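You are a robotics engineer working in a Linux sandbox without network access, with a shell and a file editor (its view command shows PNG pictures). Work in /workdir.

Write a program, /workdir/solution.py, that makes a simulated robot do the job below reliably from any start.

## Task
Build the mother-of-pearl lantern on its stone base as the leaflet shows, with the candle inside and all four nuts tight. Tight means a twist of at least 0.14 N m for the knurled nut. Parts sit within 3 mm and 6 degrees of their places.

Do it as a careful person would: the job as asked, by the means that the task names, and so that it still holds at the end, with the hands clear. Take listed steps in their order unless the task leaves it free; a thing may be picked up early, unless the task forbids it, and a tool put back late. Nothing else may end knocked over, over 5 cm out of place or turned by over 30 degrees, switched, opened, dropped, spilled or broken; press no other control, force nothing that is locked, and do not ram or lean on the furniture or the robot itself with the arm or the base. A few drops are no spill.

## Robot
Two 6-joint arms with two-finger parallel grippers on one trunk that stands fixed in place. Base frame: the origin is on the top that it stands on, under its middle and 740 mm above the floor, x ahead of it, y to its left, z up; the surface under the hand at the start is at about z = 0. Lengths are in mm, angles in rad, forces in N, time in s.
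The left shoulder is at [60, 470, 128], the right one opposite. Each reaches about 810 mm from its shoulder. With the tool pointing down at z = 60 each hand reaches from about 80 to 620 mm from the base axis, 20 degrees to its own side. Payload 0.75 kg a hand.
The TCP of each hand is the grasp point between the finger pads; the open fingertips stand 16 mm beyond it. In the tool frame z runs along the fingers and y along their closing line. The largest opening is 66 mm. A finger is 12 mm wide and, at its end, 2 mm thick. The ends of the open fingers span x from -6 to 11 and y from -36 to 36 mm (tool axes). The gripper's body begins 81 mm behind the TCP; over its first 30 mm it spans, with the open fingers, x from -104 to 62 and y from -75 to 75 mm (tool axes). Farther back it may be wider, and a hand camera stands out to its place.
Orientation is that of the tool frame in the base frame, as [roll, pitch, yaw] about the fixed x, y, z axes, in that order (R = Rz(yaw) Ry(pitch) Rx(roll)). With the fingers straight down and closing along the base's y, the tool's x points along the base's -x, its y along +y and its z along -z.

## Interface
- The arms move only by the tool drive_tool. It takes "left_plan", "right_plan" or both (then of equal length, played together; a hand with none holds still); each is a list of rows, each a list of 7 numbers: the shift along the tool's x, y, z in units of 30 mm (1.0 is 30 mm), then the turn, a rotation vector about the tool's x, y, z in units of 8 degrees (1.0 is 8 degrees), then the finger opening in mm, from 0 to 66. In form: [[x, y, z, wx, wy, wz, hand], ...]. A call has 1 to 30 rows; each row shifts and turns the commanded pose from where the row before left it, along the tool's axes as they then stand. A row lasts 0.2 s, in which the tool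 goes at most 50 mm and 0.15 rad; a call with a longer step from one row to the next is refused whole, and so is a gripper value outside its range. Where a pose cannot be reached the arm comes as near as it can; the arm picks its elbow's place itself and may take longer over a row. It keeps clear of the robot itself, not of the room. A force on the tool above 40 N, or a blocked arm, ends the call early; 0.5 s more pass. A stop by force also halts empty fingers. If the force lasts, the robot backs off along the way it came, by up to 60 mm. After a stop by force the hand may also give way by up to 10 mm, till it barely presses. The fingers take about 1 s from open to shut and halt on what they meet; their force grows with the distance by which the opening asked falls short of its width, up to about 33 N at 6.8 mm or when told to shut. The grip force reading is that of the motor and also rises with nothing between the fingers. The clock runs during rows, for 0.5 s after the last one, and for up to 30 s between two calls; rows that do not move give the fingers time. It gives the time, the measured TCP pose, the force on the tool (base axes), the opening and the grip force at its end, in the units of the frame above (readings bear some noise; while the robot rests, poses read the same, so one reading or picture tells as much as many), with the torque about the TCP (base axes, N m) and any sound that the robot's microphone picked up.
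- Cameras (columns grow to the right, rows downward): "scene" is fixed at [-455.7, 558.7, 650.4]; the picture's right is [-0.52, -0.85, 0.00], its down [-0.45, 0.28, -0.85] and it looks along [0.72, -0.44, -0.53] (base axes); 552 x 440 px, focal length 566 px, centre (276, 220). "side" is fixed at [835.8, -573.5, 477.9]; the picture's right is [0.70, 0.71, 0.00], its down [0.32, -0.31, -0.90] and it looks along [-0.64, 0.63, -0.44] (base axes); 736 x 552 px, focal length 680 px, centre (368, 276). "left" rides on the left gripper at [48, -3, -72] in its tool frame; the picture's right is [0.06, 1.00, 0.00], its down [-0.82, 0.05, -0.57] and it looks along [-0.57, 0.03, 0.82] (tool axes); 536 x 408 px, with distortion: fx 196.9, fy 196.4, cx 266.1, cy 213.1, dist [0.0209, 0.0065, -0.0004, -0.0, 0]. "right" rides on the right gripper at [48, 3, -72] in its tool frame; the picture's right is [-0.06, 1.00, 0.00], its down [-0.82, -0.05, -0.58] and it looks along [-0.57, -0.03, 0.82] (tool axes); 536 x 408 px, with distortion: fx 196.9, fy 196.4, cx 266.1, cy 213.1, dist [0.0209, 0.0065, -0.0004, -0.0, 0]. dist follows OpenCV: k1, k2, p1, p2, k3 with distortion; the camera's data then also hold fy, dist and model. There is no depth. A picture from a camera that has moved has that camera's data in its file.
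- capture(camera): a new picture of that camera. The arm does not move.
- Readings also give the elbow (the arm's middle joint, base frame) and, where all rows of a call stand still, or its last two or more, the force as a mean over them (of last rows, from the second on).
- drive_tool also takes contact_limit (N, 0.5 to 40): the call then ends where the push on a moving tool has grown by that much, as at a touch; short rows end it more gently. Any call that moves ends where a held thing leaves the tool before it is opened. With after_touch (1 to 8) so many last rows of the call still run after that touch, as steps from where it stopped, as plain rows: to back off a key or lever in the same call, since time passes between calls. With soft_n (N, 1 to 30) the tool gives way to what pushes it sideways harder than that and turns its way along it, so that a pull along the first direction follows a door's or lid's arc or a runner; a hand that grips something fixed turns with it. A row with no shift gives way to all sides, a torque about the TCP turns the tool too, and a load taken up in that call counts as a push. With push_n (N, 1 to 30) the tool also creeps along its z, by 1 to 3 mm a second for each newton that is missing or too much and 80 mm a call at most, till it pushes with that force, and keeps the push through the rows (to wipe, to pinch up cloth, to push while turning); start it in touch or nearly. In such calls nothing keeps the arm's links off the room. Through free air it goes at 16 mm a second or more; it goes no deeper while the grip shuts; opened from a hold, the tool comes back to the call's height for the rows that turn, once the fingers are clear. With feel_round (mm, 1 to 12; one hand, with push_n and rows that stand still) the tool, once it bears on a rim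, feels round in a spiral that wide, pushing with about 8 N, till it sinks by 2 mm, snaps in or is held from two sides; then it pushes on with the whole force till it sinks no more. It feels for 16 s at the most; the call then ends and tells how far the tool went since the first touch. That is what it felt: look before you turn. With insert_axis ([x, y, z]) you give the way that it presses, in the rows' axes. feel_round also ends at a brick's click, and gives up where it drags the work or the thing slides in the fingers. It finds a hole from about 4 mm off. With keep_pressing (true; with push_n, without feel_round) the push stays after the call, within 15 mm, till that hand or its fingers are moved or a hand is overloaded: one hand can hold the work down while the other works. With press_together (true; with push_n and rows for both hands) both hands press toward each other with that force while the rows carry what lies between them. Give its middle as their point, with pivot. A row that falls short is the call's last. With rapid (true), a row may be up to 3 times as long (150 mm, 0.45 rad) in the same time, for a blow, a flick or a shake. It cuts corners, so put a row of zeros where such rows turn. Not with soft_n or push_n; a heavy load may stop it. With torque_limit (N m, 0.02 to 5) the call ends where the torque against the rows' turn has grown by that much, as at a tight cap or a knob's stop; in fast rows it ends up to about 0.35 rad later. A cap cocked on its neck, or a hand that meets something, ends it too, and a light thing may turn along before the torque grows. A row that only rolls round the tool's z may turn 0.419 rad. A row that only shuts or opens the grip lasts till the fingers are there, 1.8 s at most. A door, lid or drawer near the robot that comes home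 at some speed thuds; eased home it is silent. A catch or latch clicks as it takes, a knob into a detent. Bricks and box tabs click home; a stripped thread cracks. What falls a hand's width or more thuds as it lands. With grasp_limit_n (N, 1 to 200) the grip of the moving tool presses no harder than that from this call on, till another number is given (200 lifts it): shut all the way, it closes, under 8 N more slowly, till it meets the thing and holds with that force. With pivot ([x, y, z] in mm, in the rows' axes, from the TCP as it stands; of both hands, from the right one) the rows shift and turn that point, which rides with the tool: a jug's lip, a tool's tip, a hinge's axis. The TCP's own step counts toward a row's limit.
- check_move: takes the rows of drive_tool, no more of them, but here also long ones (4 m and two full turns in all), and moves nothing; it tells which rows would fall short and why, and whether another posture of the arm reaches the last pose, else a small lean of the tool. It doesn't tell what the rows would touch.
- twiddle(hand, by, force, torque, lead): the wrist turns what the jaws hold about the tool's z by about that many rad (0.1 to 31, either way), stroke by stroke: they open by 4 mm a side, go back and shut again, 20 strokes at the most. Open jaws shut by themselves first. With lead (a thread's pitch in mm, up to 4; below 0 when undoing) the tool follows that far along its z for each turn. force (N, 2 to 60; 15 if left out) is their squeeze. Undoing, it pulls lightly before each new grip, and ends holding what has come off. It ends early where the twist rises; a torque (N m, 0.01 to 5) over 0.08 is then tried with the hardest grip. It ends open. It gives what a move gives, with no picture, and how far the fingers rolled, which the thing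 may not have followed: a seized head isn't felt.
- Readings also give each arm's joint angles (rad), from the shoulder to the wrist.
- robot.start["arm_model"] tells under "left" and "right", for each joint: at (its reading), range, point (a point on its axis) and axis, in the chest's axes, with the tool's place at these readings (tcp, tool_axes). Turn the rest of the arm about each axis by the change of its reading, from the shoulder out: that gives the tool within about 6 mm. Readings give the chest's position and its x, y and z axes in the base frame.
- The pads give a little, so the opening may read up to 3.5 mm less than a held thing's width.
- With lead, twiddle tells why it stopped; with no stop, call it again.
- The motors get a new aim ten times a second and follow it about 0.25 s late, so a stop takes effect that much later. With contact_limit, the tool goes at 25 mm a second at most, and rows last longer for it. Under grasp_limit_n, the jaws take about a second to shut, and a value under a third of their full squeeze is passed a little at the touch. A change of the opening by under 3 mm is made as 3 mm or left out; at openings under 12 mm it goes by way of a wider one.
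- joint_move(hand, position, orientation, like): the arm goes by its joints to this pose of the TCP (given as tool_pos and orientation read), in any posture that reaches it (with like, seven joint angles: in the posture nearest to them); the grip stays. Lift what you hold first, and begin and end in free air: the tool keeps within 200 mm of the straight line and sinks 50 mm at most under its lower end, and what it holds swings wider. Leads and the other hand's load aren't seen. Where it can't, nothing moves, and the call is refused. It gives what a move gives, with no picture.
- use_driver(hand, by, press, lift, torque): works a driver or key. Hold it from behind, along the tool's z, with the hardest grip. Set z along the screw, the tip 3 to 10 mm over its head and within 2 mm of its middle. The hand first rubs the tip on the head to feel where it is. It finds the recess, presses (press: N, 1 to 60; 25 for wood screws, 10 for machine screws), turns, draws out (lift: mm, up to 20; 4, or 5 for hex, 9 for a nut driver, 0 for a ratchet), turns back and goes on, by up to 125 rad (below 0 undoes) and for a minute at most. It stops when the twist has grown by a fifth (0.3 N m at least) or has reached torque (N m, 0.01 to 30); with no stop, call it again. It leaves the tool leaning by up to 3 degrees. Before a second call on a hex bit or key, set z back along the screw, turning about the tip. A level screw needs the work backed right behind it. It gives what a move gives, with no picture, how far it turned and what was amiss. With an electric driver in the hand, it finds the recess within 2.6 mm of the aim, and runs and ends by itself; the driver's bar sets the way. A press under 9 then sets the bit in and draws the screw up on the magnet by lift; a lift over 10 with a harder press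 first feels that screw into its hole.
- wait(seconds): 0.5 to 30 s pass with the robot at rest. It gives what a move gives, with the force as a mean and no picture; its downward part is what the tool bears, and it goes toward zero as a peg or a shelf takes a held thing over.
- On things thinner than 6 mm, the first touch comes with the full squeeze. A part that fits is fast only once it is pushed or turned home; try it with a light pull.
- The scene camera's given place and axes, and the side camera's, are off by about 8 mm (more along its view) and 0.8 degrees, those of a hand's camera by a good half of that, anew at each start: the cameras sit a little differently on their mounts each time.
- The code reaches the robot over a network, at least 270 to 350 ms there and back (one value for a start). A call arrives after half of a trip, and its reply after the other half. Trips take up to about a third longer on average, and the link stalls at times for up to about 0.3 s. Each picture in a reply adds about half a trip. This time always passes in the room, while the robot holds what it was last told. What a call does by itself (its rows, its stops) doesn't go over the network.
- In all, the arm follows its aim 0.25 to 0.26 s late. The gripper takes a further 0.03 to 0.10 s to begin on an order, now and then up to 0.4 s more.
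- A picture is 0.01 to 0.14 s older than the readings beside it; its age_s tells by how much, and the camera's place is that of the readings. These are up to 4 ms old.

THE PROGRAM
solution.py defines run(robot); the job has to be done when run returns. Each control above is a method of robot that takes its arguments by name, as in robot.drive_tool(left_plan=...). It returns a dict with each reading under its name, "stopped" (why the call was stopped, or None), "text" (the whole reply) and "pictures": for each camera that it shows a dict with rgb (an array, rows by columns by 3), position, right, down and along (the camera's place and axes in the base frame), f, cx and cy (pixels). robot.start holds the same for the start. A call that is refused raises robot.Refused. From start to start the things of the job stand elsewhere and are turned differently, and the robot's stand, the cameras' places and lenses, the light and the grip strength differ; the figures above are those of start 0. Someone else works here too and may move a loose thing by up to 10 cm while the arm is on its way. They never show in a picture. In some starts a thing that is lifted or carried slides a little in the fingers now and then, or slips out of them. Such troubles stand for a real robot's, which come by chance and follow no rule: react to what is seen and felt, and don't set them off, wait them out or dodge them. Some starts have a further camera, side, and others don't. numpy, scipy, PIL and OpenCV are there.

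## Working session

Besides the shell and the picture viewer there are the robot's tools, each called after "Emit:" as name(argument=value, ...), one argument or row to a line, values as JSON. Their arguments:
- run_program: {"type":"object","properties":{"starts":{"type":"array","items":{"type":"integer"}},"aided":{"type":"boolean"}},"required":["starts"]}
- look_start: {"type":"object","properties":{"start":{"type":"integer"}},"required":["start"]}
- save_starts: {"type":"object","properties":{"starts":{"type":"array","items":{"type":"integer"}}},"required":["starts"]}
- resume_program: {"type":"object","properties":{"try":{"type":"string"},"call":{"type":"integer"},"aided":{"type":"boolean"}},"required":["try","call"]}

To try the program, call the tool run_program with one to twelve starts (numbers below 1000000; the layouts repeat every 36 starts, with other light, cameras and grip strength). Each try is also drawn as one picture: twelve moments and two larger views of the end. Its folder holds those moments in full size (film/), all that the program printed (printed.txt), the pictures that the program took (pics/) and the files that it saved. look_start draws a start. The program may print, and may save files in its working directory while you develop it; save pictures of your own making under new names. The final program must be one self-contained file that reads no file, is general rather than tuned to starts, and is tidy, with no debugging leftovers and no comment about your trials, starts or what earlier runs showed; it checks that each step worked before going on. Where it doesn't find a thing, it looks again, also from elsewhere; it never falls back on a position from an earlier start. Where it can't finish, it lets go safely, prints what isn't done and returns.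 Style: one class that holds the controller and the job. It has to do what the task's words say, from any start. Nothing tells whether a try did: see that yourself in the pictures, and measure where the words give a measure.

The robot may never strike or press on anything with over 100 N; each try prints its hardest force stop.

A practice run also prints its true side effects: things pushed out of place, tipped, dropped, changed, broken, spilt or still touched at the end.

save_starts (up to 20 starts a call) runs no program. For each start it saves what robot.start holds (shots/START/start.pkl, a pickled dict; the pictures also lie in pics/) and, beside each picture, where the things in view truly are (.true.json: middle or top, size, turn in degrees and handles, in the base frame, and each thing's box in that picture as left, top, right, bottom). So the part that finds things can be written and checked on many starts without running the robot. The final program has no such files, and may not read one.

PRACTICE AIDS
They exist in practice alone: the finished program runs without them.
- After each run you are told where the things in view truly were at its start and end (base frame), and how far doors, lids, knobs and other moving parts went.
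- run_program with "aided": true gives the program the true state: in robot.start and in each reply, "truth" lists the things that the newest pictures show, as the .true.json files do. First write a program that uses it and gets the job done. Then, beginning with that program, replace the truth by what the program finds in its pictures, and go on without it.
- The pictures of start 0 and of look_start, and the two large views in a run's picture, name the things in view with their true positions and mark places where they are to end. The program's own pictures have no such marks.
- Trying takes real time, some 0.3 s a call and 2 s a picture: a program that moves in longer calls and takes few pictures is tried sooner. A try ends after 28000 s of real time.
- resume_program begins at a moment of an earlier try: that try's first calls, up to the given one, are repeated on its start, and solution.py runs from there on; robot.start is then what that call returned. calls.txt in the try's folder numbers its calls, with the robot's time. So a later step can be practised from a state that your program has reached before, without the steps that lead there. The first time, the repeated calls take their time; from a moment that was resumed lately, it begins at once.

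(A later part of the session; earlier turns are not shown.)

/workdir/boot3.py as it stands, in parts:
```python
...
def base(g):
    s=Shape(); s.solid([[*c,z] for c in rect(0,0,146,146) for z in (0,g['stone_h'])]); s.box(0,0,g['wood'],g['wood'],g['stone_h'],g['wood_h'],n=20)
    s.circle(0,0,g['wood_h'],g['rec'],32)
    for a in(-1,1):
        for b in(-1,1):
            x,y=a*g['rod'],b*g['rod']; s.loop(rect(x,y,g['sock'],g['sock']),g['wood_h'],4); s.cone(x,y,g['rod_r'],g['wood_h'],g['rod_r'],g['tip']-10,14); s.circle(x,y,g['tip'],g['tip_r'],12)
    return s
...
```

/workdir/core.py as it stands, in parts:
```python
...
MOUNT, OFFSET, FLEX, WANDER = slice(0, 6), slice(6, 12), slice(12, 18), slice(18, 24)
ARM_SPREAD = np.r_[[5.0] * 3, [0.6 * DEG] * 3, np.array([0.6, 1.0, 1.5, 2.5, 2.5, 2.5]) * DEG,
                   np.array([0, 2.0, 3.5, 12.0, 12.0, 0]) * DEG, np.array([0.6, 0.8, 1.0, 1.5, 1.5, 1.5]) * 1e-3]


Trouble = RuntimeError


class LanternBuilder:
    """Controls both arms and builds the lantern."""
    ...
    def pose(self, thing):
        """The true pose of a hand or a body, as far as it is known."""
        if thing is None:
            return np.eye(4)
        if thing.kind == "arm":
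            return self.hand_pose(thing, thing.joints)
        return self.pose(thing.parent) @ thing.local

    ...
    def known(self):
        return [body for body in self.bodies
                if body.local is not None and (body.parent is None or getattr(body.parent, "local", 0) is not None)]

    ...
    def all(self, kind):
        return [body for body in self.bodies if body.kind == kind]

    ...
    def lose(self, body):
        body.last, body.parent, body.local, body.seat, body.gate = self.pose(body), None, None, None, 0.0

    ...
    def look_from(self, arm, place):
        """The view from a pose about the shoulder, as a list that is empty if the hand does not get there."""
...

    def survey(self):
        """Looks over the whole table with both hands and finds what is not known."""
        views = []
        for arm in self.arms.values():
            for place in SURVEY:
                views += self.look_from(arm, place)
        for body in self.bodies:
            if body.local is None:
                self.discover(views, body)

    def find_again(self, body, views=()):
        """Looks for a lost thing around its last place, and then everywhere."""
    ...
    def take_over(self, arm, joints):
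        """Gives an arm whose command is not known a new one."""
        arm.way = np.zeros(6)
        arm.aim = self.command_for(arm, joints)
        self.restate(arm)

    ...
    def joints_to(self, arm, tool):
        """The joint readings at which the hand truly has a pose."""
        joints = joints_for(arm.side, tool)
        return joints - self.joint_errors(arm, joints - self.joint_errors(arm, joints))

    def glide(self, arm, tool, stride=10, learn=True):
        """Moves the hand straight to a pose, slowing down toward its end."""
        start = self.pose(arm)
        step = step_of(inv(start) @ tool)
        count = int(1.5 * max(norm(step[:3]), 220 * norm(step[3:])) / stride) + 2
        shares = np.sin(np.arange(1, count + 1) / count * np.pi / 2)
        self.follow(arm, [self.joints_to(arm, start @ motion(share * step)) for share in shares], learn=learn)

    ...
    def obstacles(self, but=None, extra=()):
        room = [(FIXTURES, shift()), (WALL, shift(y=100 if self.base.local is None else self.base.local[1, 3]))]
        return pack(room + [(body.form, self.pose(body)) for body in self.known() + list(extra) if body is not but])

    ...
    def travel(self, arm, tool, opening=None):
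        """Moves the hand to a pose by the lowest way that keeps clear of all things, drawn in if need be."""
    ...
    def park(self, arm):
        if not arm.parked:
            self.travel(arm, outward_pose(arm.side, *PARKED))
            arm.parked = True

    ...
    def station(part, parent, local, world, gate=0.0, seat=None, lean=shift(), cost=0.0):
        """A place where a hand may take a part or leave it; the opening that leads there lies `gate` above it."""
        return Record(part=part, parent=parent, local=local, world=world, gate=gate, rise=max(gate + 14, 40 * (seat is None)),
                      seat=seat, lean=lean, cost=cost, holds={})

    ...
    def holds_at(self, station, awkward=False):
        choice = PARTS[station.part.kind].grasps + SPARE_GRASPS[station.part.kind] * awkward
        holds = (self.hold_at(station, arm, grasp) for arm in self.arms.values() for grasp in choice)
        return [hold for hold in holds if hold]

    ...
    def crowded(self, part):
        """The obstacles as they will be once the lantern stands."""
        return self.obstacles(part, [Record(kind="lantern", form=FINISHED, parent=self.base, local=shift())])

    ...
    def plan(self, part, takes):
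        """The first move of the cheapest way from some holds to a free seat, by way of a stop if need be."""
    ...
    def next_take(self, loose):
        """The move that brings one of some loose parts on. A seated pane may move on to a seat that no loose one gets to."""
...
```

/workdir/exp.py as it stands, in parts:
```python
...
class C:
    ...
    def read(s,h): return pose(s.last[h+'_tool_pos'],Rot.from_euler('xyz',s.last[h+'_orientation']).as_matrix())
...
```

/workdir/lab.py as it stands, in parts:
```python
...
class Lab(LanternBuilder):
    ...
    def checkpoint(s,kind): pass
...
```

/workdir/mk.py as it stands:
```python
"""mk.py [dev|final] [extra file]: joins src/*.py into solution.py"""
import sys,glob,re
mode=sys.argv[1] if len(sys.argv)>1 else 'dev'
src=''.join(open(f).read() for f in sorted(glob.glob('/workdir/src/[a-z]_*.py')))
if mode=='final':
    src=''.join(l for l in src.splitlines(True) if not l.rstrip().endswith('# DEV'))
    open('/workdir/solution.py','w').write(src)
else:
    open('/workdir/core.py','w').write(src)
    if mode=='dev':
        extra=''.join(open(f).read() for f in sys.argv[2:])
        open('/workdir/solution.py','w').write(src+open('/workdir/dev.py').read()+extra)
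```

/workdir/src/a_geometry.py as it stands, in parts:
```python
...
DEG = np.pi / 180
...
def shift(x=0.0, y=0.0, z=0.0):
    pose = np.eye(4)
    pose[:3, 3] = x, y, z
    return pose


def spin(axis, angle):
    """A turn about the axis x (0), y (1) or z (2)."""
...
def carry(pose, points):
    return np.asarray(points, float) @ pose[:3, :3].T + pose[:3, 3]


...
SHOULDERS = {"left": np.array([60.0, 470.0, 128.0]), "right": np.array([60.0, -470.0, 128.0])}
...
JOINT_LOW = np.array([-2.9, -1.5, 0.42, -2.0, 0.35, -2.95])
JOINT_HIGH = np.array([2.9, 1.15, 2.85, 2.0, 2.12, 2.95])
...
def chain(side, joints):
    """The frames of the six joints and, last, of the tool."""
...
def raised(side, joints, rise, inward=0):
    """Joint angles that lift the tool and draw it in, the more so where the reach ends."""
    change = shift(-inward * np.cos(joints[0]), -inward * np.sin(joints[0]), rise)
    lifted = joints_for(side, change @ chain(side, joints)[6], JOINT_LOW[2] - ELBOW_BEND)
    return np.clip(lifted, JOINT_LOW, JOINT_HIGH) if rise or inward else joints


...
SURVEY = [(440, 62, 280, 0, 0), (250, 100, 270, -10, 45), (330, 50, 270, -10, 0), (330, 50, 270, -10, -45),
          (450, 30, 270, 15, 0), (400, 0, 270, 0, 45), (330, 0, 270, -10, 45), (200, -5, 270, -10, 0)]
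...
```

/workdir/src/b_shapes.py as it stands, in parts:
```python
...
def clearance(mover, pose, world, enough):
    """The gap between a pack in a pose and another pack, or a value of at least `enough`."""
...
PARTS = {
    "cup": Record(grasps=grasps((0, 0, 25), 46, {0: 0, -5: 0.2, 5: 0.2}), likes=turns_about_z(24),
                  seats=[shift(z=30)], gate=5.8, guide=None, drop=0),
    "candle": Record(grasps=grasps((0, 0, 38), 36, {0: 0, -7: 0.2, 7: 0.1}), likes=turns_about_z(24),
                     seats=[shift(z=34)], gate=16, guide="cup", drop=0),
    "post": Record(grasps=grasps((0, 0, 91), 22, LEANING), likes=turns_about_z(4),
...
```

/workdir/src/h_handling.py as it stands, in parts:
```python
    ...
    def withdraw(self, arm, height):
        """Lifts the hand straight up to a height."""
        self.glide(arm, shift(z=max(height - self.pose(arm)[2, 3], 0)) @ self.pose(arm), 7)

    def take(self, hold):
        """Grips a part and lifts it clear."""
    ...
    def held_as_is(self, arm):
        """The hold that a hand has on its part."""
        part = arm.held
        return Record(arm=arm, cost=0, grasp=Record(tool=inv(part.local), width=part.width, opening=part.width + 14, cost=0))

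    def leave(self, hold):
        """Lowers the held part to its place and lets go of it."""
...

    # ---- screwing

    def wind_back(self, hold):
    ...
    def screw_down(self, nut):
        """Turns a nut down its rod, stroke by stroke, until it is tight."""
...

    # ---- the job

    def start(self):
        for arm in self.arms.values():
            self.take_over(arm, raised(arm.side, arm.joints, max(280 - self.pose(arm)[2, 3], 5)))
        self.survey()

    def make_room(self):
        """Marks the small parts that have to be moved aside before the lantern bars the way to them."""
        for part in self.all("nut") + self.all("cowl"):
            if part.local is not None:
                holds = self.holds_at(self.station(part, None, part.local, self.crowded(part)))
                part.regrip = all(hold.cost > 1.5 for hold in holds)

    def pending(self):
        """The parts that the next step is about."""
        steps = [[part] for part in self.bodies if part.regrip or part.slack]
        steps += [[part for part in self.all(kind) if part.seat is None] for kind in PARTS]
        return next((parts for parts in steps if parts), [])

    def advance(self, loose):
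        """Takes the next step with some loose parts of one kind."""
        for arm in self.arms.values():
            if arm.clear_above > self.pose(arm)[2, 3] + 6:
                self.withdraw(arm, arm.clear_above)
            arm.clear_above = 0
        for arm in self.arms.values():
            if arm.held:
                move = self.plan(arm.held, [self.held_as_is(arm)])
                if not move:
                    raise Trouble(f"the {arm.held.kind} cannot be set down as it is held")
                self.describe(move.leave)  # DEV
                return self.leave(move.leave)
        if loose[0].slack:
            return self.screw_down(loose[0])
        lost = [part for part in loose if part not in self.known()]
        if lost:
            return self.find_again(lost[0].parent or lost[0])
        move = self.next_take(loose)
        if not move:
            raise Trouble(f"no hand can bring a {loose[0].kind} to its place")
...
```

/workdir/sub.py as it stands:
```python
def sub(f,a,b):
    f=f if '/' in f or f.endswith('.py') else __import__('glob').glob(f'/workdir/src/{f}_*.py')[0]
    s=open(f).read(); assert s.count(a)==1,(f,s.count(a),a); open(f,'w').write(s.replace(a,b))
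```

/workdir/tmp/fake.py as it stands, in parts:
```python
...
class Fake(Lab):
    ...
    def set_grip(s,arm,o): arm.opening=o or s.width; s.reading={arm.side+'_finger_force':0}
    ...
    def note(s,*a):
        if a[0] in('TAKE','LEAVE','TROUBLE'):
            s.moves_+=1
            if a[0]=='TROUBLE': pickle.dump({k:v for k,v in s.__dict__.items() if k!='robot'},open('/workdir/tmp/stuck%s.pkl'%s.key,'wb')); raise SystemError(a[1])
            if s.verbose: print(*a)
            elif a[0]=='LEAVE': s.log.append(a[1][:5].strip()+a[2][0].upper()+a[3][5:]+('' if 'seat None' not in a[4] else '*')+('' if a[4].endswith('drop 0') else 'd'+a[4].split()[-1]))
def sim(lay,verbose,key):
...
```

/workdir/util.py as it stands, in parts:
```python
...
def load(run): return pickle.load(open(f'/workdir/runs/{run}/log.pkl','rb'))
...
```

```bash
cd /workdir; python - <<'E'
from sub import sub
sub('e','''    def survey(self):
        """Looks over the whole table with both hands and finds what is not known."""
        views = []
        for arm in self.arms.values():
            for place in SURVEY:
                views += self.look_from(arm, place)
''','''    def survey(self, again=False):
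        """Looks over the whole table with both hands, from other poses each time, and finds what is not known."""
        views = []
        for arm in self.arms.values():
            for place in SURVEY:
                views += self.look_from(arm, place + again * self.rng.uniform([-50, 0, 0, -5, -60], [0, 15, 20, 5, 60]))
''')
sub('e','''        self.survey()
        if body.local''','''        self.survey(again=True)
        if body.local''')
s=open('src/h_handling.py').read()
a=s.index('    # ---- the job')
s=s[:a]+'''    # ---- the job

    def start(self):
        """Finds all things and marks the small parts that have to be moved aside before the lantern bars the way."""
        for arm in self.arms.values():
            self.take_over(arm, raised(arm.side, arm.joints, max(280 - self.pose(arm)[2, 3], 5)))
        self.survey()
        for _ in range(2):
            if len(self.known()) < len(self.bodies):
                self.survey(again=True)
        self.make_room()

    def make_room(self):
        for part in self.all("nut") + self.all("cowl"):
            if part.local is not None and self.base.local is not None:
                holds = self.holds_at(self.station(part, None, part.local, self.crowded(part)))
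                part.regrip = all(hold.cost > 1.5 for hold in holds)

    def undone(self):
        return [part for kind in PARTS for part in self.all(kind) if part.seat is None or part.slack]

    def pending(self):
        """The parts that the next step is about."""
        undone = self.undone()
        urgent = [part for part in undone if part.regrip or part.slack]
        return urgent[:1] or [part for part in undone if part.kind == undone[0].kind]

    def clear_hands(self):
        """Lifts a hand that was left among the things."""
        for arm in self.arms.values():
            height, arm.clear_above = arm.clear_above, 0.0
            if height > self.pose(arm)[2, 3] + 6:
                self.withdraw(arm, height)

    def advance(self, loose):
        """Takes the next step with some loose parts of one kind."""
        self.clear_hands()
        if self.base.local is None:
            return self.find_again(self.base)
        for arm in self.arms.values():
            if arm.held:
                move = self.plan(arm.held, [self.held_as_is(arm)])
                if move: self.describe(move.leave)  # DEV
                return self.leave(move.leave) if move else self.put_down(arm)
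        if loose[0].slack:
            return self.screw_down(loose[0])
        lost = [part for part in loose if part not in self.known()]
        if lost:
            return self.find_again(lost[0].parent or lost[0])
        move = self.next_take(loose)
        if not move:
            raise Trouble(f"no hand can bring a {loose[0].kind} to its place")
        self.describe(move.take)  # DEV
        return self.take(move.take)

    def build(self):
        """Works through the leaflet's steps for as long as that gets it on."""
        fewest, patience = len(self.undone()), PATIENCE
        while self.undone() and patience > 0:
            self.checkpoint(None)  # DEV
            try:
                self.advance(self.pending())
                patience -= 1
            except Trouble as trouble:
                self.note("TROUBLE", trouble)  # DEV
                print(f"Setback: {trouble}.")
                patience -= 3
            if len(self.undone()) < fewest:
                fewest, patience = len(self.undone()), PATIENCE

    def finish(self):
        """Sets down what is still held, parks the hands and tells what is not done."""
        for arm in self.arms.values():
            for step in (self.clear_hands, lambda: arm.held and self.put_down(arm), lambda: self.park(arm)):
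                try:
                    step()
                except Trouble as trouble:
                    print(f"Setback: {trouble}.")
        undone = [part.kind + " (not tight)" * part.slack for part in self.undone()]
        print("Not in place: " + ", ".join(undone) + "." if undone else "The lantern is built and its nuts are tight.")


def run(robot):
    builder = LanternBuilder(robot)
    builder.start()
    builder.build()
    builder.finish()
'''
open('src/h_handling.py','w').write(s)
sub('h','''    # ---- screwing
''','''    def put_down(self, arm):
        """Lowers the held part to a free spot of the table just as it hangs, and lets go."""
        part = arm.held
        low = carry(self.pose(part), part.form.corners)[:, 2].min()
        start, world = shift(z=-low) @ self.pose(arm), self.obstacles(part)
        hand, outward = self.hand(arm, part.width + 20, part), chain(arm.side, arm.joints)[1][:3, 0]
        for reach, turn in itertools.product((0, -60, -120, -180, 60), np.arange(0, 90, 6) * DEG * -np.sign(arm.joints[0])):
            swing = shift(*SHOULDERS[arm.side]) @ spin(2, turn) @ shift(*reach * outward - SHOULDERS[arm.side])
            joints = self.joints_to(arm, swing @ start)
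            if np.minimum(joints - JOINT_LOW, JOINT_HIGH - joints).min() > 0 and clearance(hand, swing @ start, world, 20) >= 20:
                self.travel(arm, shift(z=40) @ swing @ start)
                arm.clear_above = self.pose(arm)[2, 3] + 40
                self.glide(arm, swing @ start, 4, learn=False)
                self.set_grip(arm, min(part.width + 20, 66))
                arm.held = None
                self.lose(part)
                return self.clear_hands()
        raise Trouble(f"there is no room to set the {part.kind} down")

    # ---- screwing
''')
sub('d','''Trouble = RuntimeError
''','''PATIENCE = 24  # steps without progress before the job is given up; a setback counts three

Trouble = RuntimeError
''')
sub('d','''ARM_SPREAD = np.r_[[5.0] * 3, [0.6 * DEG] * 3, np.array([0.6, 1.0, 1.5, 2.5, 2.5, 2.5]) * DEG,
                   np.array([0, 2.0, 3.5, 12.0, 12.0, 0]) * DEG, np.array([0.6, 0.8, 1.0, 1.5, 1.5, 1.5]) * 1e-3]


''','''ARM_SPREAD = np.r_[[5.0] * 3, [0.6 * DEG] * 3, np.array([0.6, 1.0, 1.5, 2.5, 2.5, 2.5]) * DEG,
                   np.array([0, 2.0, 3.5, 12.0, 12.0, 0]) * DEG, np.array([0.6, 0.8, 1.0, 1.5, 1.5, 1.5]) * 1e-3]
''')
E
python mk.py dev; cat > tmp/f2.py <<'E'
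import sys; sys.path[:0]=['/workdir','/workdir/tmp']
from fake import *
lays=pickle.load(open('/workdir/tmp/layouts.pkl','rb'))
lay=dict(lays['009_start2']); lay['base 1']=shift(331,-50); lay['leaflet 1']=shift(x=50)@lay['leaflet 1']
r=sim(lay,False,'x'); print(r)
E
sed -i "s/a\[0\] in('TAKE','LEAVE','TROUBLE')/a[0] in('TAKE','LEAVE','TROUBLE')/; s/elif a\[0\]=='LEAVE': s.log.append(/elif a[0]=='LEAVE' and a[1].startswith('nut') and s.key=='x': print(*a)\n            elif a[0]=='LEAVE': s.log.append(/" tmp/fake.py; python tmp/f2.py 2>&1 | tail
```

```text
LEAVE nut 4 right tilt 0 [180. -40.   0.] seat None q [ 1.3   0.46  1.63  0.    1.05 -0.01] cost 0.0 drop 0
LEAVE nut 2 right tilt 0 [287. -94. 145.] seat 0 q [ 1.03  0.28  1.4   0.    1.46 -0.02] cost 0.3 drop 0
LEAVE nut 3 right tilt -0 [287.  -6. 145.] seat 3 q [1.12 0.59 0.9  0.   1.65 0.07] cost 0.3 drop 0
LEAVE nut 4 right tilt 0 [375. -94. 145.] seat 1 q [ 0.87  0.47  1.1  -0.    1.57  0.09] cost 0.3 drop 0
LEAVE nut 1 right tilt 0 [375.  -6. 145.] seat 2 q [ 0.97  0.71  0.69  0.01  1.64 -0.08] cost 3.3 drop 0
ok moves 46 rows 3130 38s
   cup 1L5 candlL7 postR12 postR24 postL24 postL12* postR12 panelL-6d6 panelL12d10 panelL24d14 panelL12* panelR-6d6 paneR12 paneR12 paneR12 paneR12 frameR0 cowlL24
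```

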